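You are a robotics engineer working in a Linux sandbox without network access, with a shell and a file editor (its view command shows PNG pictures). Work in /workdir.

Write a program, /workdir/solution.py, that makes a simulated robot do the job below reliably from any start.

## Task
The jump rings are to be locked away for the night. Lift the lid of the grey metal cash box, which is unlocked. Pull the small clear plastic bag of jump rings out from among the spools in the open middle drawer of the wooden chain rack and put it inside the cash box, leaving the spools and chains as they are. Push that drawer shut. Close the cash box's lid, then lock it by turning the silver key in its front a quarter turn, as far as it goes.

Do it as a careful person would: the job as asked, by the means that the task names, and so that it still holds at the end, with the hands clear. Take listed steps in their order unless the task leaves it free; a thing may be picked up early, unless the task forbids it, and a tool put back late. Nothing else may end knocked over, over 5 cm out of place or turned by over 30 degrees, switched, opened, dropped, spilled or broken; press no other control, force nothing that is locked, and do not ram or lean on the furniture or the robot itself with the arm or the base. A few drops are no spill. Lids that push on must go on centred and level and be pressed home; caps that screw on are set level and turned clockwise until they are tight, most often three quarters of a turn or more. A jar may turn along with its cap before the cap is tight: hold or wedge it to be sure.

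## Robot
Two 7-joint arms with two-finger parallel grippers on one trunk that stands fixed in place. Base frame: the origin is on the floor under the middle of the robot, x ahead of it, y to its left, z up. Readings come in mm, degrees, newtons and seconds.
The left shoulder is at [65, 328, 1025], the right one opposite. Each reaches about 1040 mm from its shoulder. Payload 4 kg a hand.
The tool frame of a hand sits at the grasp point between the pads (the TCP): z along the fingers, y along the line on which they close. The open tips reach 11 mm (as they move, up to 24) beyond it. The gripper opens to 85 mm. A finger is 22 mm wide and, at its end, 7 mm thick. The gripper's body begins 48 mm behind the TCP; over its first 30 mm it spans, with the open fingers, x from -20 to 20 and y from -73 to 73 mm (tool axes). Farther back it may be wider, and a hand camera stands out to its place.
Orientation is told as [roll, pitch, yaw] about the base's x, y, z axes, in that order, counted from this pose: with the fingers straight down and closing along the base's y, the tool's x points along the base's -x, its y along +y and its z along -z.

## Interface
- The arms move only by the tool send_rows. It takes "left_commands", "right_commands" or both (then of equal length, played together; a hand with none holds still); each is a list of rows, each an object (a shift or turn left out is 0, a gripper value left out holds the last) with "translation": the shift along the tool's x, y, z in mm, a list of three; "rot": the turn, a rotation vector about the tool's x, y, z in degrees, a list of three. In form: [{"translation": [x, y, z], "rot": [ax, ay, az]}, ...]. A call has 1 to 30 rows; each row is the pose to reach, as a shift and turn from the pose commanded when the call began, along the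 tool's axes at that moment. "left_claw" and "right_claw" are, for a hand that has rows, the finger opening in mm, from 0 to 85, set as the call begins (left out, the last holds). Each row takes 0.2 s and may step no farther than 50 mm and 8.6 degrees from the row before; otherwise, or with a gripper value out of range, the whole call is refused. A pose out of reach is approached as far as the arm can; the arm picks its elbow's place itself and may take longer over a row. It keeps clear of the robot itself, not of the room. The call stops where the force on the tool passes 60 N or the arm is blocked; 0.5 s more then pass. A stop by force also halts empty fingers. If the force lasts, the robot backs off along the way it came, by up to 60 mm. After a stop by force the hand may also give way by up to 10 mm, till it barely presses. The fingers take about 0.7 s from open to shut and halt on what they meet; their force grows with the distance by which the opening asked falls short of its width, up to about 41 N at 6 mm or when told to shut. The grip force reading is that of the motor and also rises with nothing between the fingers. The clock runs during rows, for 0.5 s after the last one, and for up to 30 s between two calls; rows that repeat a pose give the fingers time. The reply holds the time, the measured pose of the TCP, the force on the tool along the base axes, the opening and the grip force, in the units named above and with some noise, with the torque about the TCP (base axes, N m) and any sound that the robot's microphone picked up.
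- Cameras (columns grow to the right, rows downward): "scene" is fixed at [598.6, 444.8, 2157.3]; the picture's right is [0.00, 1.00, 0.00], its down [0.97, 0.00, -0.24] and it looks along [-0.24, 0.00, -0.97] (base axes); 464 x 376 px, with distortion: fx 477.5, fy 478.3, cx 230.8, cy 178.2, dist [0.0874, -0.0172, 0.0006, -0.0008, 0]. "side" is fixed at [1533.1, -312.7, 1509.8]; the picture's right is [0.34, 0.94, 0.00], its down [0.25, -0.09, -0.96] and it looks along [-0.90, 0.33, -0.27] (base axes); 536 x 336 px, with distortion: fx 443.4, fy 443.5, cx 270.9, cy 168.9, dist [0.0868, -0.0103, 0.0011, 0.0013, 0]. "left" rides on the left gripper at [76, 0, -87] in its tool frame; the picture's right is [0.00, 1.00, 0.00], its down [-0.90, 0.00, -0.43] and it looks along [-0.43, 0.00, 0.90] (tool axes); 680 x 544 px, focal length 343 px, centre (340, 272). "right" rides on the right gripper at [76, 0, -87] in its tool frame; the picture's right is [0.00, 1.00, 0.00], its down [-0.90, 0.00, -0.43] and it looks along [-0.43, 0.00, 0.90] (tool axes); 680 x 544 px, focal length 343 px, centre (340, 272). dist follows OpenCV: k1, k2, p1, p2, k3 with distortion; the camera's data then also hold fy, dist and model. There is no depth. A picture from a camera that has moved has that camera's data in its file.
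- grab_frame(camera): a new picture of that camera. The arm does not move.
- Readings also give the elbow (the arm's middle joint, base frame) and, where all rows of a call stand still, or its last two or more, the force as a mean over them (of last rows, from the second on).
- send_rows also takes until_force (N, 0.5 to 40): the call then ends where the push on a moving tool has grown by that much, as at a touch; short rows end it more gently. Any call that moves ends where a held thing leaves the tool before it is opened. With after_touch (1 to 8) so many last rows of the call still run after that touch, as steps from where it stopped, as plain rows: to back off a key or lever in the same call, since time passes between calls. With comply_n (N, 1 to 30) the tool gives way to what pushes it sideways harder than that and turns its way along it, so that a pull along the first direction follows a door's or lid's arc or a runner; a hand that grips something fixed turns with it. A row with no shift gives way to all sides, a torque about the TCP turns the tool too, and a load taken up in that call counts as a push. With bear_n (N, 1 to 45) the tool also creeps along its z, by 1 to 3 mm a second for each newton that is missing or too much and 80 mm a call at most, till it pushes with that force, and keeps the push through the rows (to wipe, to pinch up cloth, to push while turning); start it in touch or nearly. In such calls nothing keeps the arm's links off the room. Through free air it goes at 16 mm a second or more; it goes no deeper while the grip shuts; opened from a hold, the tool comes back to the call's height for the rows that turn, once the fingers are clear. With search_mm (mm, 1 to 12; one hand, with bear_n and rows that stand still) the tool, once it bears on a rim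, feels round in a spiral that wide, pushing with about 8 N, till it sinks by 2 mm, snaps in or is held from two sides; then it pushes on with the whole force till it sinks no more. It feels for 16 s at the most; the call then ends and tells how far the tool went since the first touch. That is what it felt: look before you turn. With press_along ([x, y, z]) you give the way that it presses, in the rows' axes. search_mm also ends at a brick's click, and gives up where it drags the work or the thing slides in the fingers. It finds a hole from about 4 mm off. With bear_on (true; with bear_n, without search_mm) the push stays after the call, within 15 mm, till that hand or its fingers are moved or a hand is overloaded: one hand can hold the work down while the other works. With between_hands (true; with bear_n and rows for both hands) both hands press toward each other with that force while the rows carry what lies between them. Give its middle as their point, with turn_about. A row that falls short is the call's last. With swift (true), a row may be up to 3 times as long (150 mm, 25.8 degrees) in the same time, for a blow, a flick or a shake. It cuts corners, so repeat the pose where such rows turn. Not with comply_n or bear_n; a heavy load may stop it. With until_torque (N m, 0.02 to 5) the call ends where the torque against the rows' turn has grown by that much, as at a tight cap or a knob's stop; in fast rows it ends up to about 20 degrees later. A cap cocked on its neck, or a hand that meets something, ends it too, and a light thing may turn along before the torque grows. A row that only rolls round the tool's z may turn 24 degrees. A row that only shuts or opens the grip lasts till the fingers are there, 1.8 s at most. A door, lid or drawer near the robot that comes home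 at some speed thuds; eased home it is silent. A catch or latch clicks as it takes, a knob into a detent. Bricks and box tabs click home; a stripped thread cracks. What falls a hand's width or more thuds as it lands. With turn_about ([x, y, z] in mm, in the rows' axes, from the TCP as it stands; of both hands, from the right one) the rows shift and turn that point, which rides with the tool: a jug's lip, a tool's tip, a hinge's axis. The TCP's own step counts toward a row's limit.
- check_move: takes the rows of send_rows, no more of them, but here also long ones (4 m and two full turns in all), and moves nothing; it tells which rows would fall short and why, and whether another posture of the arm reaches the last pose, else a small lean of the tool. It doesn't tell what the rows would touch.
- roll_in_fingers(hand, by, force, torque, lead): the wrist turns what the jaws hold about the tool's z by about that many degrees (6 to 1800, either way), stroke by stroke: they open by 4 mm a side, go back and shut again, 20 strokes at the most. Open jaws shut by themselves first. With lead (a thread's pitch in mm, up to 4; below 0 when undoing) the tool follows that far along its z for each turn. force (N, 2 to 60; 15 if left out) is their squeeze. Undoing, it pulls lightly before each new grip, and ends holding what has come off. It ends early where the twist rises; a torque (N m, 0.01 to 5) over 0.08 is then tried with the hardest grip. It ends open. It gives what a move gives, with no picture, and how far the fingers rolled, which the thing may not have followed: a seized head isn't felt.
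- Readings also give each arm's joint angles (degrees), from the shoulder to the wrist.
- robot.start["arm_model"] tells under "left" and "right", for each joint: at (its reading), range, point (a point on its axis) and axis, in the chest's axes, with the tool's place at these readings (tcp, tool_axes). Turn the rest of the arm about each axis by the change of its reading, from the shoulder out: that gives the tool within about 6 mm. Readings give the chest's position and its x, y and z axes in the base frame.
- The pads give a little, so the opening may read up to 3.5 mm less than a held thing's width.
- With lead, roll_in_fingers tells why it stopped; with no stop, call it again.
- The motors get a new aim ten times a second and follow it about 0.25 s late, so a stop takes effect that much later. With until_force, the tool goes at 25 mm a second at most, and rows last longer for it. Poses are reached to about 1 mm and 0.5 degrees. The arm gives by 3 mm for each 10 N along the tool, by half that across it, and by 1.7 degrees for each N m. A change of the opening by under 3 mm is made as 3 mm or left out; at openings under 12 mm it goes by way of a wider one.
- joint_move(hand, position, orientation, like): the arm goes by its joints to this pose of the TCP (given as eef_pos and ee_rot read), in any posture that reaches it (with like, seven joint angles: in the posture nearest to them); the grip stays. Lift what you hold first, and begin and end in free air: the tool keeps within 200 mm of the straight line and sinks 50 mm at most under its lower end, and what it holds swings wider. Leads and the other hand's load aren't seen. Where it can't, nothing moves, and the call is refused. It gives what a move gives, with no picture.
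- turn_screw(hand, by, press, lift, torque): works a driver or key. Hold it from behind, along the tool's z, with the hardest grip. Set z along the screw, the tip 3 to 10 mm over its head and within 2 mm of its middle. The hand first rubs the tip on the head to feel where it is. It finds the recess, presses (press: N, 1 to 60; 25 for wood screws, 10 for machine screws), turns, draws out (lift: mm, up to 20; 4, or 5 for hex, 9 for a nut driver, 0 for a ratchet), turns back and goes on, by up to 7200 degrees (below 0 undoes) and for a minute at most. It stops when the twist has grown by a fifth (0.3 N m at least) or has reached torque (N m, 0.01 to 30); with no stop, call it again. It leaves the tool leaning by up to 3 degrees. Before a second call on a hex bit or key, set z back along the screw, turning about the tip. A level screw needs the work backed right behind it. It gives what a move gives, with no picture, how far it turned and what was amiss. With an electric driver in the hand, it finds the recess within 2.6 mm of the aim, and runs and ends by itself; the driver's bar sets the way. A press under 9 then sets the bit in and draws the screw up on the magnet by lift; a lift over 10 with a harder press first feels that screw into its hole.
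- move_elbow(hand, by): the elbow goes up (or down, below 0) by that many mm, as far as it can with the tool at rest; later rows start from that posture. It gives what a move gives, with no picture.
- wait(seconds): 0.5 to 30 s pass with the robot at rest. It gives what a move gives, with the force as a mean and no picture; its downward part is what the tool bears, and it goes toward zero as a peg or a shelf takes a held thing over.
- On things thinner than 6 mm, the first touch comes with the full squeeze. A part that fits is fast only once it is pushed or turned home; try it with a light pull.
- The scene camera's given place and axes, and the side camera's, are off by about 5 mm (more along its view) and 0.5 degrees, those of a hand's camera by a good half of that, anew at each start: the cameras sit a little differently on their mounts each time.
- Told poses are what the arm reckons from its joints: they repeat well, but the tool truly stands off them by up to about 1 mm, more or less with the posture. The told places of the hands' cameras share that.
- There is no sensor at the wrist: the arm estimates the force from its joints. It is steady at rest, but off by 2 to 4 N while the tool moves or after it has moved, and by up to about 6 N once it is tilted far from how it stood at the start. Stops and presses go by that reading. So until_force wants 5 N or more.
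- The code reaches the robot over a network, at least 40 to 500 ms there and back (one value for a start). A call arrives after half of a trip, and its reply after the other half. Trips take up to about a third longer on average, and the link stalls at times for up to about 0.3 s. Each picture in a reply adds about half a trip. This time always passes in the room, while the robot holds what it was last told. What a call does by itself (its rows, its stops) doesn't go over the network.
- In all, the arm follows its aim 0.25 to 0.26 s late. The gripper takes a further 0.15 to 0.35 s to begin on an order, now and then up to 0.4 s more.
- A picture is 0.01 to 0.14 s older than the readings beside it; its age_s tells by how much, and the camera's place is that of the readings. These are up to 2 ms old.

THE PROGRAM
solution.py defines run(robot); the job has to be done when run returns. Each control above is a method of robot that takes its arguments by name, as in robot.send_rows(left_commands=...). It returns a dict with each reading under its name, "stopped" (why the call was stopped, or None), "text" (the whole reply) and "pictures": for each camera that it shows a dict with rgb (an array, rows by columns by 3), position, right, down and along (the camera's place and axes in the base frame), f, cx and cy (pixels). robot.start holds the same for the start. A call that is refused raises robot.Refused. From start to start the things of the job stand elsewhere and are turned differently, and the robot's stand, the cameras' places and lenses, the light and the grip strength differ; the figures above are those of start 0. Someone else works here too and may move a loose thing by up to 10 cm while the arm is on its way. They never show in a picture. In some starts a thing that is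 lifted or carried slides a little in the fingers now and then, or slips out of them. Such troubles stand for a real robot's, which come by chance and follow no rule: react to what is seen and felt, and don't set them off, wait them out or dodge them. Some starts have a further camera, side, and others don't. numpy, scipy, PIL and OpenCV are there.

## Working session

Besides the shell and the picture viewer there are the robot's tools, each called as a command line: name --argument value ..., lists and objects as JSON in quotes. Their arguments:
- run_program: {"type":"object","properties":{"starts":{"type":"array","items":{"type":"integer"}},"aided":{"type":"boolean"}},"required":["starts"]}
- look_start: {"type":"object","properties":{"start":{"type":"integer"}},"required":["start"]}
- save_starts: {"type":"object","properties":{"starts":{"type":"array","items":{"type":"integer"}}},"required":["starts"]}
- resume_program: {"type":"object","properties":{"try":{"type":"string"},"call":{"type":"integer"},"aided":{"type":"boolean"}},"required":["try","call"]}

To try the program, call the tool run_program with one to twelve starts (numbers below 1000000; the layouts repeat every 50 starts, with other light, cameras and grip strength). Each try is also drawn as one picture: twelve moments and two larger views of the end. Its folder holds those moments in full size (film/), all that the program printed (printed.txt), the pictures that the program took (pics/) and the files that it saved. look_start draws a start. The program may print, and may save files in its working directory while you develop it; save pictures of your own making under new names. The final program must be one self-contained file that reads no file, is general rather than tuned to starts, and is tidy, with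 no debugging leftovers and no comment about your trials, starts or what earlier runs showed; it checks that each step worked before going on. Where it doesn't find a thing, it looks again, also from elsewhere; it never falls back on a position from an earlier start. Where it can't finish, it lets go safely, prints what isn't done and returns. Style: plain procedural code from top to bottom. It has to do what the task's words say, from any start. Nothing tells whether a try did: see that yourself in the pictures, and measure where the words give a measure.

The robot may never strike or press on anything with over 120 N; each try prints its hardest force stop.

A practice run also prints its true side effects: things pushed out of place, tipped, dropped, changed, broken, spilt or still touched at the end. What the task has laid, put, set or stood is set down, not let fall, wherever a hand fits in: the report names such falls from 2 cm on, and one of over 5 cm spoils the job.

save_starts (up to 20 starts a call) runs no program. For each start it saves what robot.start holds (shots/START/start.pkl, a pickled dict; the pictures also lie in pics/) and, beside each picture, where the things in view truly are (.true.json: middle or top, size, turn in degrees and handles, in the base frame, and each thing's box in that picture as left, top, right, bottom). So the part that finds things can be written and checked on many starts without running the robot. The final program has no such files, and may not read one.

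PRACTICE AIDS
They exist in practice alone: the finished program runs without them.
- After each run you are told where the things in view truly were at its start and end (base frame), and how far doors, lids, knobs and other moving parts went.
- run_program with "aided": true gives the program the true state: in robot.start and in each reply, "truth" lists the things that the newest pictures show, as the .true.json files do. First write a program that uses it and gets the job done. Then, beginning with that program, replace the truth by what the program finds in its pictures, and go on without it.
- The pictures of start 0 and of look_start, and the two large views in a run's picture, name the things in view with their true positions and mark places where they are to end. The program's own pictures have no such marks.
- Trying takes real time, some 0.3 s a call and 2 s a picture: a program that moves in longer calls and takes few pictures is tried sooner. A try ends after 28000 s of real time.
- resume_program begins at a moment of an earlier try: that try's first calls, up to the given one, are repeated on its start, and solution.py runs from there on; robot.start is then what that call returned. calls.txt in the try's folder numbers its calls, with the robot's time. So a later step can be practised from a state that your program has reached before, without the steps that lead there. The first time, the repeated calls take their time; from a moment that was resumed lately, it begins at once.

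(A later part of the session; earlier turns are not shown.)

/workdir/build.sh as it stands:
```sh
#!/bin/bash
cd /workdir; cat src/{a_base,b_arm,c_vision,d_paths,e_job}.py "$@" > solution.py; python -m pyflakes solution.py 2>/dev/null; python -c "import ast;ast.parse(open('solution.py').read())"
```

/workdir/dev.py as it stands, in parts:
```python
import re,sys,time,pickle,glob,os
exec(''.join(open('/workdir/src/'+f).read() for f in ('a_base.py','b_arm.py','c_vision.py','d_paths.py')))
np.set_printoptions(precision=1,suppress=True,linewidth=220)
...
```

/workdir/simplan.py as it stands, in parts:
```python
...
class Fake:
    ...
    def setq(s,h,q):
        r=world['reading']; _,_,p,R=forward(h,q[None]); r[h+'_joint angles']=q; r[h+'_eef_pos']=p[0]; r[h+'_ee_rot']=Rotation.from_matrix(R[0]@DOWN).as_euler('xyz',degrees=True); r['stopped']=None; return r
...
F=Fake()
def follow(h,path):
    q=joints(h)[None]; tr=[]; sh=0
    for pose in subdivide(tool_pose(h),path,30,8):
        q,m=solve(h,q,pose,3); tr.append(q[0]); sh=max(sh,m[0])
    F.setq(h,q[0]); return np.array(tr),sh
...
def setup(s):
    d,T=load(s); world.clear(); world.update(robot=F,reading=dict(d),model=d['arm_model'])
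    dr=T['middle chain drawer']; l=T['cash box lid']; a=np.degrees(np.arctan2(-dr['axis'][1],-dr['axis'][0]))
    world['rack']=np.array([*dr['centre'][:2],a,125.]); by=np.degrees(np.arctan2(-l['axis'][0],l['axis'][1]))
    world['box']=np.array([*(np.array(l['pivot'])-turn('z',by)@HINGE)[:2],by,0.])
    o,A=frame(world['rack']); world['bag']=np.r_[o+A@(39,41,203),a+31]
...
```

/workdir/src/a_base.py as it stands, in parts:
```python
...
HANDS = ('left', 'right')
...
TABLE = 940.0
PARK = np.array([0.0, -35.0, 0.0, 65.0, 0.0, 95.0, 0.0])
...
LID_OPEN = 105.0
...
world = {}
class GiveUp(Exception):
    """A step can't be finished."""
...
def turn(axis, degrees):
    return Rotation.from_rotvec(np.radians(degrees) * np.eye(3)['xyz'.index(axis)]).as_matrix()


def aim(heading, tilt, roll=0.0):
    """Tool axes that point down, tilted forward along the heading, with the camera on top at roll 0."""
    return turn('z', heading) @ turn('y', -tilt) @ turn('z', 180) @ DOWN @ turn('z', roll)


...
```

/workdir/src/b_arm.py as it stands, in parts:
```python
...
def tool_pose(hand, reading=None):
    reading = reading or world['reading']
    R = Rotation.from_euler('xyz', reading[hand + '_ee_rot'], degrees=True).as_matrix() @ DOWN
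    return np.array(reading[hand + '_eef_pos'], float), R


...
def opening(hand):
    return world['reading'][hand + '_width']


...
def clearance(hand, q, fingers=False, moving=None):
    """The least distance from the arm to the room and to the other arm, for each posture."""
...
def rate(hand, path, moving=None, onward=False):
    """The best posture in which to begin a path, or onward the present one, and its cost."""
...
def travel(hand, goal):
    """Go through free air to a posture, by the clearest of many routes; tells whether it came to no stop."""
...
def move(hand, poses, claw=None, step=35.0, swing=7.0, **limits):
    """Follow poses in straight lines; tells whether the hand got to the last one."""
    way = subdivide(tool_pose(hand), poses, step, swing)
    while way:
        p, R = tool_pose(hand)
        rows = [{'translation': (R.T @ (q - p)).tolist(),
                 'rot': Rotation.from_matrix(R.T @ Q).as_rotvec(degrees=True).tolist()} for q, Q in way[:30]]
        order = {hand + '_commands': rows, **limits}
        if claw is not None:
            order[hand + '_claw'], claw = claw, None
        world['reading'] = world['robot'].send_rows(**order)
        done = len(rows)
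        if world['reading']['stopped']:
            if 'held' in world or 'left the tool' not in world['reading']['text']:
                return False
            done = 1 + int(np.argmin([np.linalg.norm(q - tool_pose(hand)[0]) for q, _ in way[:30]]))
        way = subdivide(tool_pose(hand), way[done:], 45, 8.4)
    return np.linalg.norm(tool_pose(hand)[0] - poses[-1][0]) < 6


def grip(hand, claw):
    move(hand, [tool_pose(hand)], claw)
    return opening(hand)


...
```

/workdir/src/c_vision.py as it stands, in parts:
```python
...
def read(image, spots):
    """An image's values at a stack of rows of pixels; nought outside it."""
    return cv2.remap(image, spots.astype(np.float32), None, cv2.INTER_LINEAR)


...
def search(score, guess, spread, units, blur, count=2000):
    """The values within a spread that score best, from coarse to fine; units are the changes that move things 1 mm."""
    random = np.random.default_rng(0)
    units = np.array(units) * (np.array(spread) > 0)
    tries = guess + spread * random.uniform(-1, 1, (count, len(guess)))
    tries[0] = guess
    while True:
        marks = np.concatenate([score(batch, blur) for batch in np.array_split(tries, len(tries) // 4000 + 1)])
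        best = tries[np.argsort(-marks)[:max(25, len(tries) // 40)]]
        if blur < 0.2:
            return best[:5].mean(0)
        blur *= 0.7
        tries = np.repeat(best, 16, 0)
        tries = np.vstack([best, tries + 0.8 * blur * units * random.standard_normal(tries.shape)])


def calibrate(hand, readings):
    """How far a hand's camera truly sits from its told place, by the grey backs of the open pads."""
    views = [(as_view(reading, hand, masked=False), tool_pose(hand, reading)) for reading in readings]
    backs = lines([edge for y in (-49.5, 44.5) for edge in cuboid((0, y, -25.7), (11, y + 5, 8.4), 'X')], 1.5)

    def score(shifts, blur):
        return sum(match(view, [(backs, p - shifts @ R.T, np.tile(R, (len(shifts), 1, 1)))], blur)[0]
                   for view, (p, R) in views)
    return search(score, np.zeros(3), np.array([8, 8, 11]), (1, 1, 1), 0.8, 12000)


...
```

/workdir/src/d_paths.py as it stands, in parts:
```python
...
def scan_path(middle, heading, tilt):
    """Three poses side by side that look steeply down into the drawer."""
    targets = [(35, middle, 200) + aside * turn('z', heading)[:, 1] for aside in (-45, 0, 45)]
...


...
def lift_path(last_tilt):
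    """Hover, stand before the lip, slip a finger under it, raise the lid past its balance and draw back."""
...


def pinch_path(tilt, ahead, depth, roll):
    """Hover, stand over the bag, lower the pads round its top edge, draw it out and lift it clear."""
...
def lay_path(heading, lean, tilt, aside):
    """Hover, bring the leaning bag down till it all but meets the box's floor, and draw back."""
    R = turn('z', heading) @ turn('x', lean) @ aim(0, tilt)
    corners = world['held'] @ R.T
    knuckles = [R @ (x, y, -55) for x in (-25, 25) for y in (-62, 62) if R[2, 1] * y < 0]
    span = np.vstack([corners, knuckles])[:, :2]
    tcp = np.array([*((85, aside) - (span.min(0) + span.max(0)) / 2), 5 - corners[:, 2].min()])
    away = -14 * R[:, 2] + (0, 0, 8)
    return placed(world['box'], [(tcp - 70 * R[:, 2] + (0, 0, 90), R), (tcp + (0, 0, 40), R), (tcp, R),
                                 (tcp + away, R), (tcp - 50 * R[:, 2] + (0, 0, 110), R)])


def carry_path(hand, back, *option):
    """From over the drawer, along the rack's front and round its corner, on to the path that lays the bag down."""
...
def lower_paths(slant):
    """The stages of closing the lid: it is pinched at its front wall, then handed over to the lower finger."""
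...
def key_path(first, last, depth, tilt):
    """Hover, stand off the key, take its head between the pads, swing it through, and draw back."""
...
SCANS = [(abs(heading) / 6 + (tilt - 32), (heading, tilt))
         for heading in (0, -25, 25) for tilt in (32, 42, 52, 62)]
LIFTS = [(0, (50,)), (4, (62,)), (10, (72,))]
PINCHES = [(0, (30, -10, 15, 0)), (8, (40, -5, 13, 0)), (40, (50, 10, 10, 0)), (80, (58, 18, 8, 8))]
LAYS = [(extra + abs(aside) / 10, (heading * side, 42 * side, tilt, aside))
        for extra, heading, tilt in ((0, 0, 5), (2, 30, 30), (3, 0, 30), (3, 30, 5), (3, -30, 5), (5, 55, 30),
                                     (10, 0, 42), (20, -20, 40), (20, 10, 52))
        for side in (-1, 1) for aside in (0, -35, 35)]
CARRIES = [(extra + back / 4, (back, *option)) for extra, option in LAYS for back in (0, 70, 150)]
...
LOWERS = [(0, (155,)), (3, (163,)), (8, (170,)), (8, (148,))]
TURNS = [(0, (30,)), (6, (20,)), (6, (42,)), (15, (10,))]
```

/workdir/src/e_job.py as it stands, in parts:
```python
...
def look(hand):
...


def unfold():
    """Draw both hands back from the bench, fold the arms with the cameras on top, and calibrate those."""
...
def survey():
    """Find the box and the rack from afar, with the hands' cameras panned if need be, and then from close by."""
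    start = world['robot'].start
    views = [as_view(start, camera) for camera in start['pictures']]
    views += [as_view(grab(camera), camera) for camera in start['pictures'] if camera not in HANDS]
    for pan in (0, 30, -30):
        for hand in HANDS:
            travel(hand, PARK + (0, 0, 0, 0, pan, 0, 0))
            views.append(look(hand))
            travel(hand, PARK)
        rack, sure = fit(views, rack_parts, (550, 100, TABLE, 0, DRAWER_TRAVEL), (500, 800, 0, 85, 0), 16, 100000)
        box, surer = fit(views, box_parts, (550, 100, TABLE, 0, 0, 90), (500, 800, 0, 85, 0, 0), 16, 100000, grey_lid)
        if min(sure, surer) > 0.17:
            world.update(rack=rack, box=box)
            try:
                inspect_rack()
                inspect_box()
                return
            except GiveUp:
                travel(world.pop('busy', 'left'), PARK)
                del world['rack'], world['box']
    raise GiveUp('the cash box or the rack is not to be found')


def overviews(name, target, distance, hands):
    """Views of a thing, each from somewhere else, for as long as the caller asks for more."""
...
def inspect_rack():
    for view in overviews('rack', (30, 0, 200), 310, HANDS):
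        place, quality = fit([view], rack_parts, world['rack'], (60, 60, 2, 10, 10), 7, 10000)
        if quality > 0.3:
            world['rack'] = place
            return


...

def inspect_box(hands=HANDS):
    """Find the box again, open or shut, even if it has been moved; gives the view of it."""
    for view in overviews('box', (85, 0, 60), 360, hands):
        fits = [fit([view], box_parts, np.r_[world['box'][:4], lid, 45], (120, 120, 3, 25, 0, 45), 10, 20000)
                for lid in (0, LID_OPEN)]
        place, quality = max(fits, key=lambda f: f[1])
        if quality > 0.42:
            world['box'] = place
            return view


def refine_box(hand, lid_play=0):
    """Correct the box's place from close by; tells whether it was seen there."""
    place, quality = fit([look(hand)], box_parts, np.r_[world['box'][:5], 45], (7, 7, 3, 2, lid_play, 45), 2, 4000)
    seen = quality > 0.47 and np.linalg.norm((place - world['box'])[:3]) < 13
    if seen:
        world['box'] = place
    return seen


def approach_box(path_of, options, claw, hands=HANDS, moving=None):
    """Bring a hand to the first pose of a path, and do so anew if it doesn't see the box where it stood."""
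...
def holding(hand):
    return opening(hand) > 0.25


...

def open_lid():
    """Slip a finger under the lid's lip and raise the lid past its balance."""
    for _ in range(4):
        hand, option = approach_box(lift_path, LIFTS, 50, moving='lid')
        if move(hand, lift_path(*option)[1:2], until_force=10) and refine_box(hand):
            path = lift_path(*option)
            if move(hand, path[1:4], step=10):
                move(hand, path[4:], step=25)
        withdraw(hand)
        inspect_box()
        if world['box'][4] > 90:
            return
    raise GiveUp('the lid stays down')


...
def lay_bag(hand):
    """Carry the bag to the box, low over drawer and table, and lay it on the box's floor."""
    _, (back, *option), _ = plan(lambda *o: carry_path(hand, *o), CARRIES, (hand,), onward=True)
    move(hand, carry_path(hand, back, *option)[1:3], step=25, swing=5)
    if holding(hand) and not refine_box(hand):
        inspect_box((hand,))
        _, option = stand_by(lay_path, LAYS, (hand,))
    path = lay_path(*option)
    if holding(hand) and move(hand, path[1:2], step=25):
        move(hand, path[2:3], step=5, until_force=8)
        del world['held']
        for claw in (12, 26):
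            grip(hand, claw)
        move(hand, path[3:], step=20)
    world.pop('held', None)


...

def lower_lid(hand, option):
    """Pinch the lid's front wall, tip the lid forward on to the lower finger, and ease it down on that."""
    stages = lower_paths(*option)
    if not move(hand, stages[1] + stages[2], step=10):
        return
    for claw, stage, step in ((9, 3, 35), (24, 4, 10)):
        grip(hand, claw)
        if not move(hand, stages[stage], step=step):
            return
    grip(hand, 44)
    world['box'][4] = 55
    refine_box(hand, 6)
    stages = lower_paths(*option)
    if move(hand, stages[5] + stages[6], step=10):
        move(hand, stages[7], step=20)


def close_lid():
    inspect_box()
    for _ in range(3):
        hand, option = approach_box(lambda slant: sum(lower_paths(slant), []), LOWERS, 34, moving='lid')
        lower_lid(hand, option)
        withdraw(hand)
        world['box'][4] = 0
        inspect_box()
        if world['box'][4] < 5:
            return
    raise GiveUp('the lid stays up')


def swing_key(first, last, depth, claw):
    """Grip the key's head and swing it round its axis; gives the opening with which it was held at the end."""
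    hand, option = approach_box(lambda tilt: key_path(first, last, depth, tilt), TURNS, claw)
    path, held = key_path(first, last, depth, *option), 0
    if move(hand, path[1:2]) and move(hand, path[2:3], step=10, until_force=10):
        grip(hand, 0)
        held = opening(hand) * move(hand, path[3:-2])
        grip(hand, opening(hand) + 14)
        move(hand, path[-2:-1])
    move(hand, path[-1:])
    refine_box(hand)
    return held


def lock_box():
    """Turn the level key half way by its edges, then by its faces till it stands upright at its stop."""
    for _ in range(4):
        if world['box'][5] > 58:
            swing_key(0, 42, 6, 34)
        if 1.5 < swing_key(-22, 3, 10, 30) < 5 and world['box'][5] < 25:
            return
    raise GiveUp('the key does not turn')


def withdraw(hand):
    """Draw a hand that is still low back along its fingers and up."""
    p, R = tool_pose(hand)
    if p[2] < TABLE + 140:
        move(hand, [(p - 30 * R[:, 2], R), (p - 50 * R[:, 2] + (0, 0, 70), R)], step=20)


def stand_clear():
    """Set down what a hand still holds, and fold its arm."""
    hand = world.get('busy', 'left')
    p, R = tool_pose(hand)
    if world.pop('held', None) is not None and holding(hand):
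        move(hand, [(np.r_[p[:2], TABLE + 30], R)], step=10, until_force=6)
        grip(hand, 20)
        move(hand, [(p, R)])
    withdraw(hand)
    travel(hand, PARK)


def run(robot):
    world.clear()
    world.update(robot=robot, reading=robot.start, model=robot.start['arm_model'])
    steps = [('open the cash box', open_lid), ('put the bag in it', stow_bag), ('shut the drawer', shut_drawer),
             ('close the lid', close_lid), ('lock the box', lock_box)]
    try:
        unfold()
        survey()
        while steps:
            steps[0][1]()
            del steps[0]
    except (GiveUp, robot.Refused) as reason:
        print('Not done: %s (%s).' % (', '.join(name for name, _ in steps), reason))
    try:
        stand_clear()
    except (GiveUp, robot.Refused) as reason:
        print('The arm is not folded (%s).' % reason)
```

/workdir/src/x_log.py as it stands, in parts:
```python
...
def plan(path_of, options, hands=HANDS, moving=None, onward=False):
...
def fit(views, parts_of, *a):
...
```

```bash
cd /workdir; for s in 009_start112 009_start136 009_start107; do grep -A9 "LOOK 19" runs/$s/log.txt | cut -c1-150;  done; for s in 011_start151 011_start196; do grep -A12 "PLAN close_lid/approach" runs/$s/log.txt | cut -c1-150; done; python - <<'E'
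from dev import *
world['box']=np.array([601.5,-222.,943.7,-38.3,105.,45.9])
for s in lower_paths(170): print(s[0][0],s[-1][0])
E
```

```text
   LOOK 19_right_boxrim key 90.0 box [ 601.  -218.   -38.1  105. ] rack [904.2  97.8 -45.    0. ] bag [701.0, -221.0, 943.0] 115.0 90 [943.0, 944.0]
 60 s r t170 [ 727.4 -392.4 1163.7] F [-0.7 -1.5  0.8] w 34.4 q [ -3  26 -26  87 -96 -57  -9]  dq 2 
 61 s r t172 [ 728.  -393.  1167.1] F [ 2.1 -2.   1.8] w 15.1 q [ -3  26 -26  87 -95 -57  -9]  dq 0 
 62 s r t177 [ 634.4 -320.2 1156.4] F [-0.9 -1.8  6.6] w 16.3 q [ 13  24 -24 111 -77 -79 -42]  dq 1 
 63 s r t179 [ 634.2 -320.  1156. ] F [-0.2 -3.8 -0.1] w 24.0 q [ 13  24 -24 111 -77 -79 -42]  dq 0 
 64 s r t180 [ 633.5 -320.8 1149.2] F [-0.4 -1.7 -1.9] w 24.0 q [  9  20 -26 105 -90 -70 -29]  dq 1 
 65 s r t182 [ 633.4 -320.5 1149.5] F [-0.4 -0.8 -0.9] w 44.4 q [  9  20 -26 105 -90 -70 -29]  dq 0 
   LOOK 20_right_boxrest key 90.0 box [ 600.  -216.   -38.9   55.1] rack [904.2  97.8 -45.    0. ] bag [701.0, -221.0, 943.0] 114.0 90 [943.0, 944.0]
 67 s r t188 [ 582.8 -280.3 1095.9] F [-0.2  0.1 -1.1] w 44.4 q [   8   18  -30  103 -111  -66  -17]  dq 0 
   LOOK 21_right_boxhalf key 90.0 box [ 598.  -212.   -40.4   28.9] rack [904.2  97.8 -45.    0. ] bag [698.0, -220.0, 943.0] 113.0 90 [943.0, 944.0]
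   LOOK 19_right_boxrim key 90.0 box [ 633.  -217.   -54.6  105. ] rack [904.2  97.8 -45.    0. ] bag [722.0, -270.0, 943.0] -31.0 90 [943.0, 944.0]
 62 s r t160 [ 705.6 -421.6 1165.2] F [-0.1  0.   1.7] w 34.3 q [  -1   31  -26   73 -107  -75   -4]  dq 0 
 63 s r t162 [ 706.3 -423.  1167.7] F [ 4.7 -1.7  4.5] w 16.0 q [  -1   31  -26   73 -107  -75   -4]  dq 0 
 64 s r t166 [ 636.3 -324.7 1155.9] F [-0.6  0.1  7.4] w 16.3 q [ 18  34 -22  94 -88 -93 -36]  dq 1 
 65 s r t167 [ 636.2 -324.6 1155.6] F [ 0.2 -0.9  0.6] w 24.1 q [ 19  34 -22  94 -88 -93 -36]  dq 0 
 66 s r t169 [ 635.2 -323.8 1149.9] F [ 2.8 -0.5 -2. ] w 24.5 q [ 15  30 -25  90 -96 -88 -28]  dq 1 
 67 s r t170 [ 634.5 -323.1 1149.8] F [ 1.9  0.2 -0.7] w 44.5 q [ 15  30 -25  90 -96 -88 -28]  dq 0 
   LOOK 20_right_boxrest key 90.0 box [ 632.  -216.   -55.1   54.7] rack [904.2  97.8 -45.    0. ] bag [721.0, -270.0, 943.0] -31.0 90 [943.0, 944.0]
 69 s r t175 [ 598.4 -271.5 1095.7] F [-0.5 -0.6 -1.2] w 44.5 q [  14   29  -30   86 -113  -85  -23]  dq 1 
   LOOK 21_right_boxhalf key 90.0 box [ 631.  -212.   -56.5   28.4] rack [904.2  97.8 -45.    0. ] bag [718.0, -268.0, 943.0] -33.0 90 [943.0, 944.0]
   LOOK 19_left_boxrim key 90.0 box [461.  -12.    8.3 105. ] rack [471. 409.  -0.   0.] bag [576.0, -66.0, 943.0] 8.0 90 [943.0, 944.0]
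 60 s l t122 [ 678.2  -41.5 1165.3] F [-2.6  2.6  0.5] w 34.0 q [44 36 -6 55 48 65 22]  dq 1 
 61 s l t124 [ 679.   -41.3 1168.5] F [-0.2  1.7  3.3] w 16.3 q [44 36 -6 54 48 65 23]  dq 0 
 62 s l t127 [ 557.7  -59.1 1154.8] F [-4.6  0.5  7.1] w 16.3 q [ 71  32   8  95  91  68 -36]  dq 1 
 63 s l t129 [ 557.4  -59.1 1154.4] F [-2.5  2.1 -0.5] w 24.3 q [ 71  32   8  95  91  68 -36]  dq 0 
 64 s l t130 [ 558.1  -57.  1150. ] F [-1.   2.5 -1.6] w 24.9 q [ 68  28   5  90  79  64 -23]  dq 0 
 65 s l t132 [ 557.3  -57.9 1150.5] F [-2.5  3.4 -0.3] w 44.1 q [ 68  28   5  90  79  65 -23]  dq 0 
   LOOK 20_left_boxrest key 90.0 box [460.  -12.    8.1  54.9] rack [471. 409.  -0.   0.] bag [576.0, -66.0, 943.0] 7.0 90 [943.0, 944.0]
 67 s l t136 [ 494.2  -67.8 1096.1] F [-2.3  2.2  0.2] w 44.1 q [ 65  26  -2  87  59  65 -10]  dq 1 
   LOOK 21_left_boxhalf key 90.0 box [457.  -11.    7.3  27.9] rack [471. 409.  -0.   0.] bag [573.0, -67.0, 943.0] 7.0 90 [943.0, 944.0]
PLAN close_lid/approach_box/stand_by left (163,) [55. 42. -6. 34. 56. 77. 26.]
 68 j l t186 [ 645.7 -127.4 1247.5] F [1.  1.8 0.4] w 0.0 q [55 42 -5 35 55 76 25] 
 69 s l t187 [ 645.6 -127.5 1247.5] F [1.1 1.6 0.3] w 34.0 q [55 42 -5 35 55 76 25] 
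   LOOK 23_left_closelid-approachbox-refinebox ([620.0, -106.0, 943.0], 9.0, 90, [943.0, 944.0])
   FIT close_lid/approach_box/refine_box box [512.1 -84.8 942.2   6.5 105.   68.8] q 0.64 err [  2.   -1.1   2.2  -0.5   0.  -21.2]
 71 s l t191 [ 726.8 -120.1 1166.7] F [0.7 1.8 0. ] w 34.0 q [48 49 -4 35 55 67 24] 
 72 s l t193 [ 726.8 -120.4 1167. ] F [0.6 2.6 0.1] w 15.5 q [48 49 -4 36 55 66 23] 
 73 s l t197 [ 609.6 -134.5 1156.3] F [2.6 1.4 2.8] w 16.4 q [ 71  41  13  76  86  63 -26] 
 74 s l t198 [ 610.4 -133.4 1153.7] F [ 3.7  2.1 -0.4] w 24.4 q [ 70  41  12  77  85  62 -25] 
 75 s l t199 [ 604.6 -135.1 1158.6] F [2.4 2.9 0. ] w 23.9 q [ 67  38   8  71  74  62 -12] 
 76 s l t201 [ 604.4 -135.4 1158.3] F [2.2 2.4 0.1] w 44.0 q [ 67  38   8  71  74  62 -12] 
   LOOK 24_left_closelid-lowerlid-refinebox ([616.0, -107.0, 943.0], 8.0, 90, [943.0, 944.0])
   FIT close_lid/lower_lid/refine_box box [508.8 -83.3 939.7   5.4  59.5  71.2] q 0.60 err [  1.8  -0.5  -0.3  -0.5   0.6 -18.8]
PLAN close_lid/approach_box/stand_by left (155,) [12.  8. -1. 79. 46. 73. 20.]
 72 j l t242 [ 569.5  435.  1259.1] F [ 0.8  1.7 -1.9] w 0.0 q [14  8  2 79 46 73 20] 
 73 s l t244 [ 569.2  434.7 1259.2] F [ 0.7  1.8 -1.9] w 34.1 q [14  8  2 79 46 73 20] 
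   LOOK 23_left_closelid-approachbox-refinebox ([479.0, 468.0, 943.0], 56.0, 90, [943.0, 944.0])
   FIT close_lid/approach_box/refine_box box [438.3 362.8 941.7  51.4 105.   45.7] q 0.52 err [  2.1  -1.3   1.7  -0.1   0.  -44.3]
 75 s l t248 [ 616.8  490.3 1167.2] F [ 1.4  2.3 -2.2] w 34.1 q [ 8 14  6 88 48 54 15] 
 76 s l t250 [ 616.6  490.1 1167.3] F [ 1.4  2.3 -2.4] w 16.4 q [ 8 14  6 89 48 54 15] 
 77 s l t254 [ 542.3  396.6 1156.5] F [1.8 2.5 1.7] w 16.4 q [ 30  17  -1 120  91  79 -46] 
 78 s l t256 [ 542.7  398.1 1154. ] F [ 3.3  3.8 -4.2] w 24.8 q [ 30  17   0 120  91  78 -47] 
 79 s l t257 [ 540.1  392.5 1157. ] F [ 1.2  2.9 -4.7] w 24.8 q [ 28  12  -2 114  80  73 -33] 
 80 s l t259 [ 539.1  391.7 1157.4] F [ 1.2  2.3 -2.8] w 44.9 q [ 28  12  -2 114  80  73 -32] 
   LOOK 24_left_closelid-lowerlid-refinebox ([478.0, 466.0, 943.0], 55.0, 90, [943.0, 944.0])
   FIT close_lid/lower_lid/refine_box box [434.  359.5 941.6  50.5  57.6  26.8] q 0.61 err [ -0.4  -0.3   1.6  -0.4  -0.5 -63.2]
[ 658.5 -343.5 1240.4] [ 658.5 -343.5 1240.4]
[ 696.7 -373.6 1186.2] [ 696.7 -373.6 1186.2]
[ 727.3 -397.8 1168. ] [ 727.3 -397.8 1168. ]
[ 727.3 -397.8 1168. ] [ 636.6 -326.2 1156.9]
[ 633.9 -324.  1156.7] [ 632.3 -322.8 1158.4]
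[ 631.1 -321.8 1158.2] [ 583.5 -284.3 1099.5]
[ 572.7 -275.7 1099. ] [ 559.6 -265.4 1022.2]
[ 544.7 -253.6 1023.9] [ 527.5 -240.  1119.9]
```

View /workdir/runs/011_start162/film.png

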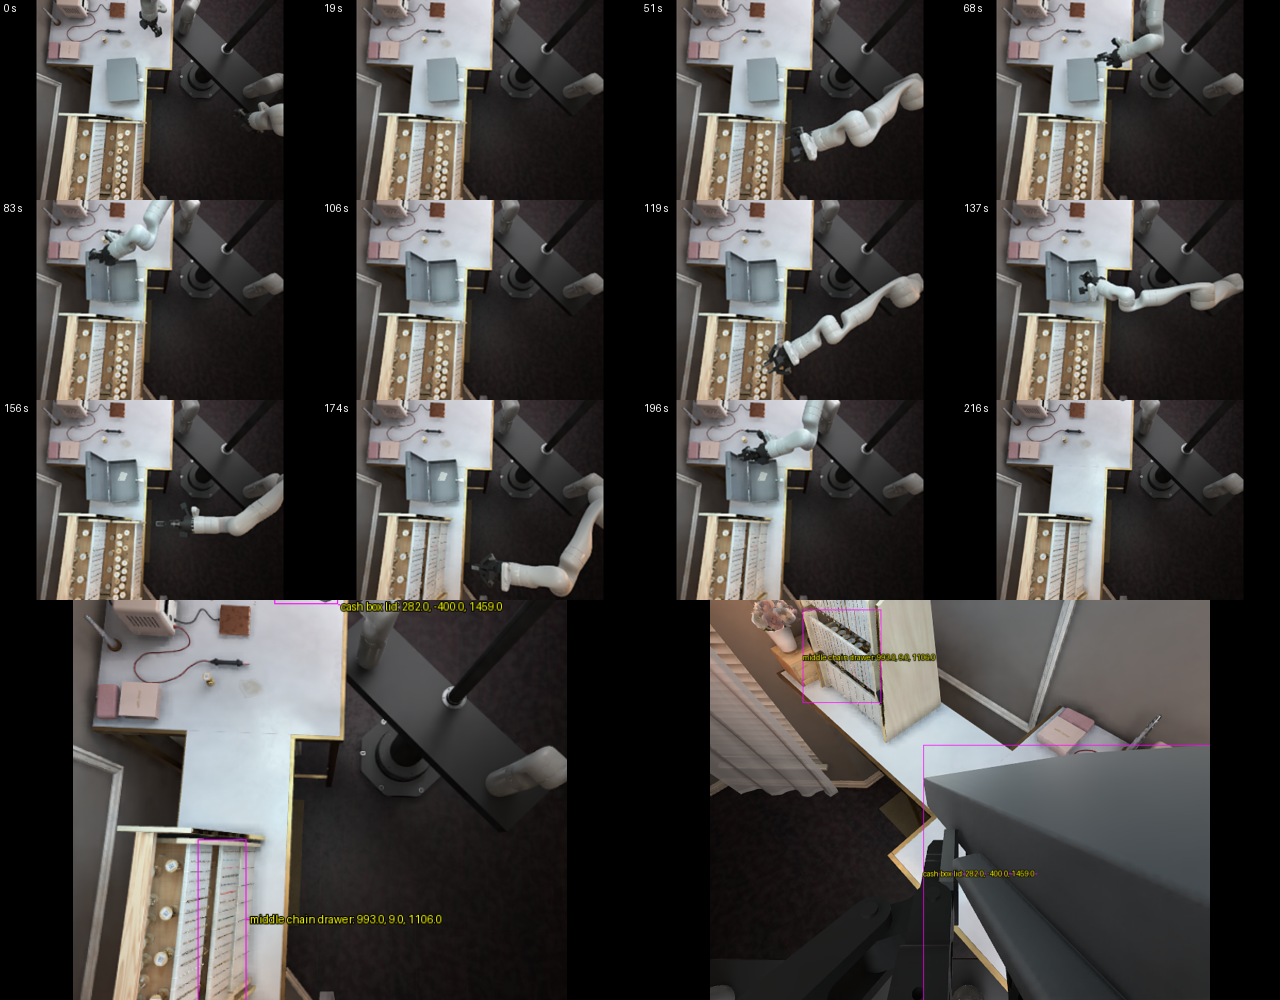

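```bash
cd /workdir; cat > ed.py <<'E'
A,B,C,D,E,X=('/workdir/src/'+f for f in ('a_base.py','b_arm.py','c_vision.py','d_paths.py','e_job.py','x_log.py'))
def sub(f,a,b):
    s=open(f).read(); assert s.count(a)==1,(f,s.count(a),a); open(f,'w').write(s.replace(a,b))
def func(f,name,text):
    """replace a top-level function"""
    import re
    s=open(f).read(); m=re.search(r'^def %s\(.*?(?=\n\n\n|\n*\Z)'%name,s,re.S|re.M); assert m,name
    open(f,'w').write(s[:m.start()]+text.strip('\n')+s[m.end():])
E
python - <<'E'
from ed import *
sub(B,"- poses[-1][0]) < 6","- poses[-1][0]) < 15")
sub(C,"        tries = np.vstack([best, tries + 0.8 * blur * units * random.standard_normal(tries.shape)])","        tries = np.vstack([best, tries + 0.8 * blur * np.array(units) * random.standard_normal(tries.shape)])\n        tries = np.clip(tries, guess - spread, guess + spread)")
sub(C,"    units = np.array(units) * (np.array(spread) > 0)\n","")
sub(C,"np.array([8, 8, 11])","np.array([9, 9, 12])")
func(E,'inspect_box','''
def inspect_box(hands=HANDS):
    """Find the box again, open or shut, even if it has been moved; gives the view of it."""
    x, y, _, yaw = world['box'][:4]
    for view in overviews('box', (85, 0, 60), 360, hands):
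        fits = [fit([view], box_parts, (x, y, TABLE, yaw, lid, 45), (130, 130, 3, 30, 2, 50), 10, 25000)
                for lid in (0, LID_OPEN)]
        place, quality = max(fits, key=lambda f: f[1])
        if quality > 0.42:
            world['box'] = place
            return view
''')
func(E,'refine_box','''
def refine_box(hand, lid_play=0):
    """Correct the box's place from close by; tells whether it was seen there."""
    x, y, _, yaw, lid, _ = world['box']
    place, quality = fit([look(hand)], box_parts, (x, y, TABLE, yaw, lid, 45), (11, 11, 3, 3, lid_play, 50), 2, 6000)
    seen = quality > 0.4 and np.abs(place[:2] - (x, y)).max() < 10
    if seen:
        world['box'] = place
    return seen
''')
sub(E,"(60, 60, 2, 10, 10), 7, 10000","(60, 60, 2, 10, 5), 7, 10000")
func(E,'open_lid','''
def raise_lid(hand, option):
    """Slip a finger under the lid's lip and raise the lid past its balance; tells whether all of that went through."""
    if not (move(hand, lift_path(*option)[1:2], until_force=10) and refine_box(hand)):
        return False
    path = lift_path(*option)
    return move(hand, path[1:4], step=10) and move(hand, path[4:], step=25)


def open_lid():
    for _ in range(4):
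        hand, option = approach_box(lift_path, LIFTS, 50, moving='lid')
        if not raise_lid(hand, option):
            withdraw(hand)
        inspect_box()
        if world['box'][4] > 90:
            return
    raise GiveUp('the lid stays down')
''')
func(E,'lower_lid','''
def lower_lid(hand, option):
    """Pinch the lid's front wall, tip the lid on to the lower finger and ease it down; tells whether that went through."""
    stages = lower_paths(*option)
    if not (move(hand, stages[1] + stages[2], step=10) and grip(hand, 12) > 13 and move(hand, stages[3])):
        return False
    grip(hand, 24)
    if not move(hand, stages[4], step=10):
        return False
    grip(hand, 44)
    world['box'][4] = 58
    refine_box(hand, 8)
    stages = lower_paths(*option)
    return move(hand, stages[5] + stages[6], step=10) and move(hand, stages[7], step=20)
''')
func(E,'close_lid','''
def close_lid():
    inspect_box()
    for _ in range(3):
        hand, option = approach_box(lambda slant: sum(lower_paths(slant), []), LOWERS, 34, moving='lid')
        if lower_lid(hand, option):
            world['box'][4] = 0
        else:
            withdraw(hand)
            world['box'][4] = LID_OPEN
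        inspect_box()
        if world['box'][4] < 1.5:
            return
    raise GiveUp('the lid stays up')
''')
func(E,'swing_key','''
def swing_key(first, last, depth, claw, least):
    """Grip the key's head and, if it is that wide, swing it round its axis; gives the width held at the end."""
    hand, option = approach_box(lambda tilt: key_path(first, last, depth, tilt), TURNS, claw)
    path, width = key_path(first, last, depth, *option), 0
    if move(hand, path[1:2]) and move(hand, path[2:3], step=10, until_force=10):
        if grip(hand, 0) > least and move(hand, path[3:-2]):
            width = opening(hand)
        grip(hand, opening(hand) + 14)
    p, R = tool_pose(hand)
    move(hand, [(p - 30 * R[:, 2], R), path[-1]])
    refine_box(hand)
    return width
''')
func(E,'lock_box','''
def lock_box():
    """Turn the level key half way by its edges, then by its faces till it stands upright at its stop."""
    for _ in range(3):
        swing_key(0, 42, 6, 34, 18)
        if 1.5 < swing_key(-22, 3, 10, 30, 1.5) < 5 and world['box'][5] < 25:
            return
    raise GiveUp('the key does not turn')
''')
func(E,'withdraw','''
def withdraw(hand):
    """Open the fingers a little, and draw the hand back along them and up."""
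    grip(hand, min(85, opening(hand) + 20))
    p, R = tool_pose(hand)
    move(hand, [(p - 35 * R[:, 2], R), (p - 60 * R[:, 2] + (0, 0, 70), R)], step=20)
''')
func(E,'stand_clear','''
def let_go():
    """Lower what the busy hand still holds till it touches, and take the hand away."""
    hand = world.get('busy', 'left')
    p, R = tool_pose(hand)
    if world.pop('held', None) is not None and holding(hand):
        move(hand, [(np.r_[p[:2], TABLE + 40], R)], step=10, until_force=7)
    withdraw(hand)
''')
func(E,'run','''
def run(robot):
    world.clear()
    world.update(robot=robot, reading=robot.start, model=robot.start['arm_model'])
    steps = [('open the cash box', open_lid), ('put the bag in it', stow_bag), ('shut the drawer', shut_drawer),
             ('close the lid', close_lid), ('lock the box', lock_box)]
    try:
        unfold()
        survey()
        while steps:
            steps[0][1]()
            del steps[0]
    except (GiveUp, robot.Refused) as reason:
        print('Not done: %s (%s).' % (', '.join(name for name, _ in steps), reason))
    try:
        if steps:
            let_go()
        travel(world.get('busy', 'left'), PARK)
    except (GiveUp, robot.Refused) as reason:
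        print('The arm is not folded away (%s).' % reason)
''')
sub(E,"""    if holding(hand) and move(hand, path[1:2], step=25):
        move(hand, path[2:3], step=5, until_force=8)
        del world['held']
""","""    if holding(hand) and move(hand, path[1:2], step=20):
        move(hand, path[2:3], step=1.5, until_force=6)
        del world['held']
""")
sub(D,"bring the leaning bag down till it all but meets the box's floor","bring the leaning bag down on to the box's floor")
sub(D,"/ 2), 5 - corners[:, 2].min()])","/ 2), -corners[:, 2].min()])")
sub(D,"(tcp + (0, 0, 40), R), (tcp, R),","(tcp + (0, 0, 15), R), (tcp, R),")
sub(D,"""LAYS = [(extra + abs(aside) / 10, (heading * side, 42 * side, tilt, aside))""","""LAYS = [(extra + abs(aside) / 10 + 55 - lean, (heading * side, lean * side, tilt, aside))""")
sub(D,"for side in (-1, 1) for aside in (0, -35, 35)]","for side in (-1, 1) for aside in (0, -35, 35) for lean in (55, 42)]")
E
cat simcarry.py
```

```text
from simplan import *
import simplan
simplan.VERB=False
for s in (8,14,21,42,47,48,12,36,39,41):
    setup(s)
    for h in HANDS: F.setq(h,PARK.copy())
    world['box'][3]=105
    h,o,q=plan(pinch_path,PINCHES); F.setq(h,q); follow(h,pinch_path(*o))
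    p,R=pinch_path(*o)[2]; b=world['bag']
    world['held']=(b[:3]+np.array([[x,0,z] for x in(-21,21) for z in (0,-63)])@turn('z',b[3]).T-p)@R
    t=time.process_time()
    c,opt=min((e+rate(h,carry_path(h,*op),onward=True)[1],op) for e,op in CARRIES)
    path=carry_path(h,*opt)
    tr,sh=follow(h,path[:3]); room=clearance(h,tr,True).min(); tr2,sh2=follow(h,path[3:])
    print(s,h,o,'carry',round(c),opt,'room %.0f %.0f short %.1f'%(room,clearance(h,tr2).min(),max(sh,sh2)),np.vstack([tr,tr2]).min(0),np.vstack([tr,tr2]).max(0),'%.1f'%(time.process_time()-t))
    R=turn('z',opt[1])@turn('x',opt[2])@aim(0,opt[3]); sp=np.vstack([world['held']@R.T,[R @ (x, y, -55) for x in (-25, 25) for y in (-62, 62) if R[2, 1] * y < 0]]); print('     span',np.ptp(sp,axis=0), end=' ')
    try: hh,oo,qq=plan(lay_path,LAYS,(h,)); print('free',oo,round(rate(h,lay_path(*oo))[1]))
    except GiveUp: print('FAIL')
```

```bash
cd /workdir; cat simplan.py | head -60
```

```text
import sys,time,pickle
exec(''.join(open('src/'+f).read() for f in ('a_base.py','b_arm.py','d_paths.py')))
from truth import load
np.set_printoptions(precision=0,suppress=True,linewidth=220)
class Fake:
    class Refused(Exception): pass
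    def setq(s,h,q):
        r=world['reading']; _,_,p,R=forward(h,q[None]); r[h+'_joint angles']=q; r[h+'_eef_pos']=p[0]; r[h+'_ee_rot']=Rotation.from_matrix(R[0]@DOWN).as_euler('xyz',degrees=True); r['stopped']=None; return r
    def joint_move(s,hand,position,orientation,like):
        line=np.linspace(joints(hand),np.array(like),20); s.room=min(s.room,clearance(hand,line,True).min()); s.n+=1
        return s.setq(hand,np.array(like))
F=Fake()
def follow(h,path):
    q=joints(h)[None]; tr=[]; sh=0
    for pose in subdivide(tool_pose(h),path,30,8):
        q,m=solve(h,q,pose,3); tr.append(q[0]); sh=max(sh,m[0])
    F.setq(h,q[0]); return np.array(tr),sh
def do(name,f,opts,hands=HANDS,moving=None):
    t=time.process_time()
    try: h,o,q=plan(f,opts,hands,moving)
    except GiveUp: print('   ',name,'FAIL'); return None,None
    c=rate(h,f(*o),moving)[1]
    oth=HANDS[h=='left']; F.room=999; F.n=0
    world['busy']=h; travel(oth,PARK); travel(h,q); tr,sh=follow(h,f(*o))
    room=clearance(h,tr,moving=moving).min()
    if VERB or c>45 or F.room<20 or room<12: print('   %-6s %-5s %-28s cost %3.0f trav %3.0f (%d) room %3.0f short %.1f'%(name,h,o,c,F.room,F.n,room,sh),tr.min(0),tr.max(0),'%.1fs'%(time.process_time()-t))
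    return h,o
def setup(s):
    d,T=load(s); world.clear(); world.update(robot=F,reading=dict(d),model=d['arm_model'])
    dr=T['middle chain drawer']; l=T['cash box lid']; a=np.degrees(np.arctan2(-dr['axis'][1],-dr['axis'][0]))
    world['rack']=np.array([*dr['centre'][:2],a,125.]); by=np.degrees(np.arctan2(-l['axis'][0],l['axis'][1]))
    world['box']=np.array([*(np.array(l['pivot'])-turn('z',by)@HINGE)[:2],by,0.])
    o,A=frame(world['rack']); world['bag']=np.r_[o+A@(39,41,203),a+31]
if __name__=='__main__':
  VERB=sys.argv[1]=='v'
  for s in map(int,sys.argv[2:]) if sys.argv[2:] else range(50):
    setup(s); print(s,world['rack'],world['box'])
    for h in HANDS:
        follow(h,[(tool_pose(h)[0]+(-70,0,70),tool_pose(h)[1])]); F.room=999; F.n=0
        joint_leg(h,joints(h),PARK,0)
        if VERB or F.room<20: print('    park',h,round(F.room),tool_pose(h)[0])
    h,_=do('lift',lift_path,LIFTS,moving='lid') 
    world['box'][3]=105
    do('vbox',lambda *o:view_path(world['box'],(90,0,60),340,*o),VIEWS,(h,))
    do('vrack',lambda *o:view_path(world['rack'],(30,0,200),300,*o),VIEWS,('left',))
    h,o=do('pinch',pinch_path,PINCHES)
    if h:
        p,R=pinch_path(*o)[2]; b=world['bag']
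        world['held']=(b[:3]+np.array([[x,0,z] for x in(-21,21) for z in (0,-63)])@turn('z',b[3]).T-p)@R
        do('lay',lay_path,LAYS,(h,)); del world['held']
    do('push',push_path,PUSHES,moving='drawer'); world['rack'][3]=0
    do('lower',lambda s:sum(lower_paths(s),[]),LOWERS,moving='lid'); world['box'][3]=0
    do('key1',lambda t:key_path(0,42,6,t),TURNS); do('key2',lambda t:key_path(-22,3,10,t),TURNS)
```

```bash
cd /workdir; python - <<'E'
from ed import *
f='simplan.py'
sub(f,"np.array([*dr['centre'][:2],a,125.])","np.array([*dr['centre'][:2],TABLE,a,125.])")
sub(f,"[:2],by,0.])","[:2],TABLE,by,0.,90])")
s=open(f).read().replace("world['box'][3]=","world['box'][4]=").replace("world['rack'][3]=","world['rack'][4]="); open(f,'w').write(s)
E
cat > simcarry.py <<'E'
from simplan import *
import simplan
simplan.VERB=False
for s in map(int,sys.argv[1:]):
    setup(s)
    for h in HANDS: F.setq(h,PARK.copy())
    world['box'][4]=105
    hs,so,q=plan(lambda *o:scan_path(0,*o),SCANS); F.setq(hs,q); tr,_=follow(hs,scan_path(0,*so)); sroom=clearance(hs,tr,True).min()
    h,o,q=plan(pinch_path,PINCHES); F.setq(h,q); follow(h,pinch_path(*o))
    p,R=pinch_path(*o)[2]; b=world['bag']
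    world['held']=(b[:3]+np.array([[x,0,z] for x in(-21,21) for z in (0,-63)])@turn('z',b[3]).T-p)@R
    t=time.process_time()
    _,opt,_=plan(lambda *o:carry_path(h,*o),CARRIES,(h,),onward=True); c=rate(h,carry_path(h,*opt),onward=True)[1]
    path=carry_path(h,*opt)
    tr,sh=follow(h,path[:3]); room=clearance(h,tr,True).min(); tr2,sh2=follow(h,path[3:])
    R=turn('z',opt[1])@turn('x',opt[2])@aim(0,opt[3]); K=np.array([R @ (x, y, -55) for x in (-25, 25) for y in (-66, 66)]); H=world['held']@R.T
    print(s,'scan',so,'%.0f'%sroom,h,o,'carry',round(c),opt,'room %.0f %.0f short %.1f'%(room,clearance(h,tr2).min(),max(sh,sh2)),'centre %.0f knuckle %.0f'%(H[:,2].mean()-H[:,2].min(),K[:,2].min()-H[:,2].min()),'%.1fs'%(time.process_time()-t),flush=True)
E
python simcarry.py $(seq 0 24) > o1.txt & python simcarry.py $(seq 25 49) > o2.txt; wait; cat o1.txt o2.txt
```

```text
0 scan (0, 32) 54 left (30, -10, 15, 0) carry 9 (0, 30, -42, 5, 0) room 20 31 short 0.0 centre 28 knuckle 55 2.3s
1 scan (0, 32) 54 left (30, -10, 15, 0) carry 7 (0, 30, -42, 5, 0) room 20 31 short 0.0 centre 28 knuckle 55 1.8s
2 scan (0, 32) 54 left (30, -10, 15, 0) carry 13 (0, 30, -55, 5, -35) room 21 32 short 0.0 centre 21 knuckle 23 1.5s
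3 scan (0, 32) 54 left (30, -10, 15, 0) carry 6 (0, 30, -55, 5, -35) room 21 32 short 0.0 centre 21 knuckle 23 0.8s
4 scan (0, 32) 54 left (30, -10, 15, 0) carry 8 (0, 0, -42, 30, -35) room 20 43 short 0.0 centre 23 knuckle 37 2.5s
5 scan (0, 32) 54 left (30, -10, 15, 0) carry 9 (70, 30, -55, 5, 0) room 15 28 short 0.0 centre 21 knuckle 23 2.6s
6 scan (0, 32) 54 left (30, -10, 15, 0) carry 5 (0, 30, -55, 5, -35) room 20 32 short 0.0 centre 21 knuckle 23 0.8s
7 scan (0, 32) 54 left (30, -10, 15, 0) carry 9 (0, 30, -42, 5, 0) room 20 31 short 0.0 centre 28 knuckle 55 2.2s
8 scan (0, 32) 54 left (40, -5, 13, 0) carry 14 (70, 0, -42, 42, 0) room 16 29 short 0.0 centre 24 knuckle 30 5.0s
9 scan (0, 32) 54 left (30, -10, 15, 0) carry 10 (0, 30, -42, 5, 0) room 19 29 short 0.0 centre 28 knuckle 55 2.3s
10 scan (0, 32) 54 left (30, -10, 15, 0) carry 4 (0, 30, -42, 5, 0) room 20 31 short 0.0 centre 28 knuckle 55 1.6s
11 scan (0, 32) 54 left (30, -10, 15, 0) carry 6 (70, 30, -55, 5, -35) room 15 32 short 0.0 centre 21 knuckle 23 2.6s
12 scan (25, 52) 30 left (58, 18, 8, 8) carry 8 (0, 0, -42, 42, 0) room 16 27 short 0.0 centre 25 knuckle 28 2.6s
13 scan (0, 32) 54 left (30, -10, 15, 0) carry 9 (0, 30, -55, 5, 0) room 21 28 short 0.0 centre 21 knuckle 23 0.8s
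14 scan (0, 32) 54 left (30, -10, 15, 0) carry 10 (70, 0, -42, 42, -35) room 16 27 short 0.0 centre 26 knuckle 29 5.3s
15 scan (0, 32) 54 left (30, -10, 15, 0) carry 14 (0, 30, -55, 5, 0) room 21 28 short 0.0 centre 21 knuckle 23 1.1s
16 scan (0, 32) 54 left (30, -10, 15, 0) carry 8 (0, 30, -55, 5, -35) room 20 32 short 0.0 centre 21 knuckle 23 0.9s
17 scan (0, 32) 54 left (30, -10, 15, 0) carry 5 (0, 30, -42, 5, 0) room 19 31 short 0.0 centre 28 knuckle 55 1.8s
18 scan (0, 32) 54 left (30, -10, 15, 0) carry 6 (0, 30, -42, 5, 0) room 20 31 short 0.0 centre 28 knuckle 55 1.9s
19 scan (0, 32) 54 left (30, -10, 15, 0) carry 8 (0, 30, -42, 5, 0) room 19 31 short 0.0 centre 28 knuckle 55 2.1s
20 scan (0, 32) 54 left (30, -10, 15, 0) carry 11 (0, 30, -55, 5, -35) room 21 32 short 0.0 centre 21 knuckle 23 1.1s
21 scan (0, 32) 54 left (40, -5, 13, 0) carry 9 (70, 0, -42, 42, 35) room 16 29 short 0.0 centre 24 knuckle 30 5.0s
22 scan (0, 32) 54 left (30, -10, 15, 0) carry 6 (0, 0, -42, 30, 0) room 19 34 short 0.0 centre 23 knuckle 37 1.8s
23 scan (0, 32) 54 left (40, -5, 13, 0) carry 17 (0, 30, -55, 5, -35) room 20 31 short 0.0 centre 22 knuckle 22 2.0s
24 scan (0, 32) 54 left (30, -10, 15, 0) carry 7 (0, 30, -55, 5, -35) room 21 32 short 0.0 centre 21 knuckle 23 0.7s
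25 scan (0, 32) 54 left (30, -10, 15, 0) carry 8 (70, 30, -55, 5, -35) room 16 32 short 0.0 centre 21 knuckle 23 2.6s
26 scan (0, 32) 54 left (30, -10, 15, 0) carry 6 (0, 30, -55, 5, -35) room 21 32 short 0.0 centre 21 knuckle 23 0.8s
27 scan (0, 32) 54 left (30, -10, 15, 0) carry 8 (0, 30, -42, 5, 0) room 19 31 short 0.0 centre 28 knuckle 55 2.3s
28 scan (0, 32) 54 left (30, -10, 15, 0) carry 5 (0, 30, -42, 5, 0) room 19 31 short 0.0 centre 28 knuckle 55 1.7s
29 scan (0, 32) 54 left (30, -10, 15, 0) carry 12 (70, 30, -55, 5, -35) room 14 26 short 0.0 centre 21 knuckle 23 3.0s
30 scan (0, 32) 54 left (30, -10, 15, 0) carry 7 (0, 30, -42, 5, 0) room 20 31 short 0.0 centre 28 knuckle 55 1.9s
31 scan (0, 32) 54 left (30, -10, 15, 0) carry 11 (0, 30, -42, 5, 0) room 19 27 short 0.0 centre 28 knuckle 55 2.4s
32 scan (0, 32) 54 left (30, -10, 15, 0) carry 7 (0, 30, -55, 5, 0) room 20 28 short 0.0 centre 21 knuckle 23 0.8s
33 scan (0, 32) 54 left (30, -10, 15, 0) carry 11 (0, 30, -55, 5, -35) room 21 32 short 0.0 centre 21 knuckle 23 1.0s
34 scan (0, 32) 54 left (30, -10, 15, 0) carry 8 (70, 30, -55, 5, -35) room 16 32 short 0.0 centre 21 knuckle 23 2.6s
35 scan (0, 32) 54 left (30, -10, 15, 0) carry 11 (0, 30, -55, 5, -35) room 22 32 short 0.0 centre 21 knuckle 23 1.1s
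36 scan (25, 52) 30 left (58, 18, 8, 8) carry 4 (0, 0, 42, 42, 0) room 15 35 short 0.0 centre 28 knuckle 36 2.5s
37 scan (0, 32) 54 left (30, -10, 15, 0) carry 6 (0, 30, -55, 5, -35) room 22 32 short 0.0 centre 21 knuckle 23 0.8s
38 scan (0, 32) 54 left (40, -5, 13, 0) carry 9 (0, 0, -42, 30, -35) room 19 48 short 0.0 centre 26 knuckle 41 2.7s
39 scan (0, 52) 32 left (50, 10, 10, 0) carry 7 (0, 0, -42, 42, 0) room 15 32 short 0.0 centre 25 knuckle 33 2.6s
40 scan (0, 32) 54 left (30, -10, 15, 0) carry 8 (0, 30, -55, 5, -35) room 21 32 short 0.0 centre 21 knuckle 23 0.9s
41 scan (25, 52) 30 left (58, 18, 8, 8) carry 4 (0, 0, 42, 42, 0) room 15 35 short 0.0 centre 28 knuckle 36 2.7s
42 scan (0, 32) 54 left (30, -10, 15, 0) carry 10 (70, 30, -55, 5, 0) room 15 28 short 0.0 centre 21 knuckle 23 2.9s
43 scan (0, 32) 54 left (30, -10, 15, 0) carry 7 (0, 30, -55, 5, -35) room 20 32 short 0.0 centre 21 knuckle 23 0.8s
44 scan (0, 32) 54 left (30, -10, 15, 0) carry 11 (0, 30, -42, 5, 0) room 20 31 short 0.0 centre 28 knuckle 55 2.5s
45 scan (0, 32) 54 left (30, -10, 15, 0) carry 6 (0, 30, -42, 5, -35) room 19 31 short 0.0 centre 28 knuckle 55 2.4s
46 scan (0, 32) 54 left (30, -10, 15, 0) carry 20 (0, -30, 42, 5, 0) room 18 31 short 0.0 centre 28 knuckle 55 3.1s
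47 scan (0, 32) 54 left (40, -5, 13, 0) carry 12 (70, 0, -42, 42, -35) room 16 29 short 0.0 centre 24 knuckle 30 5.1s
48 scan (0, 32) 54 left (40, -5, 13, 0) carry 6 (70, 30, -55, 5, -35) room 14 31 short 0.0 centre 22 knuckle 22 2.5s
49 scan (0, 32) 54 left (30, -10, 15, 0) carry 5 (0, 30, -55, 5, -35) room 21 32 short 0.0 centre 21 knuckle 23 0.7s
```

```bash
cd /workdir; ./build.sh src/x_log.py
```

```text
(no output)
```

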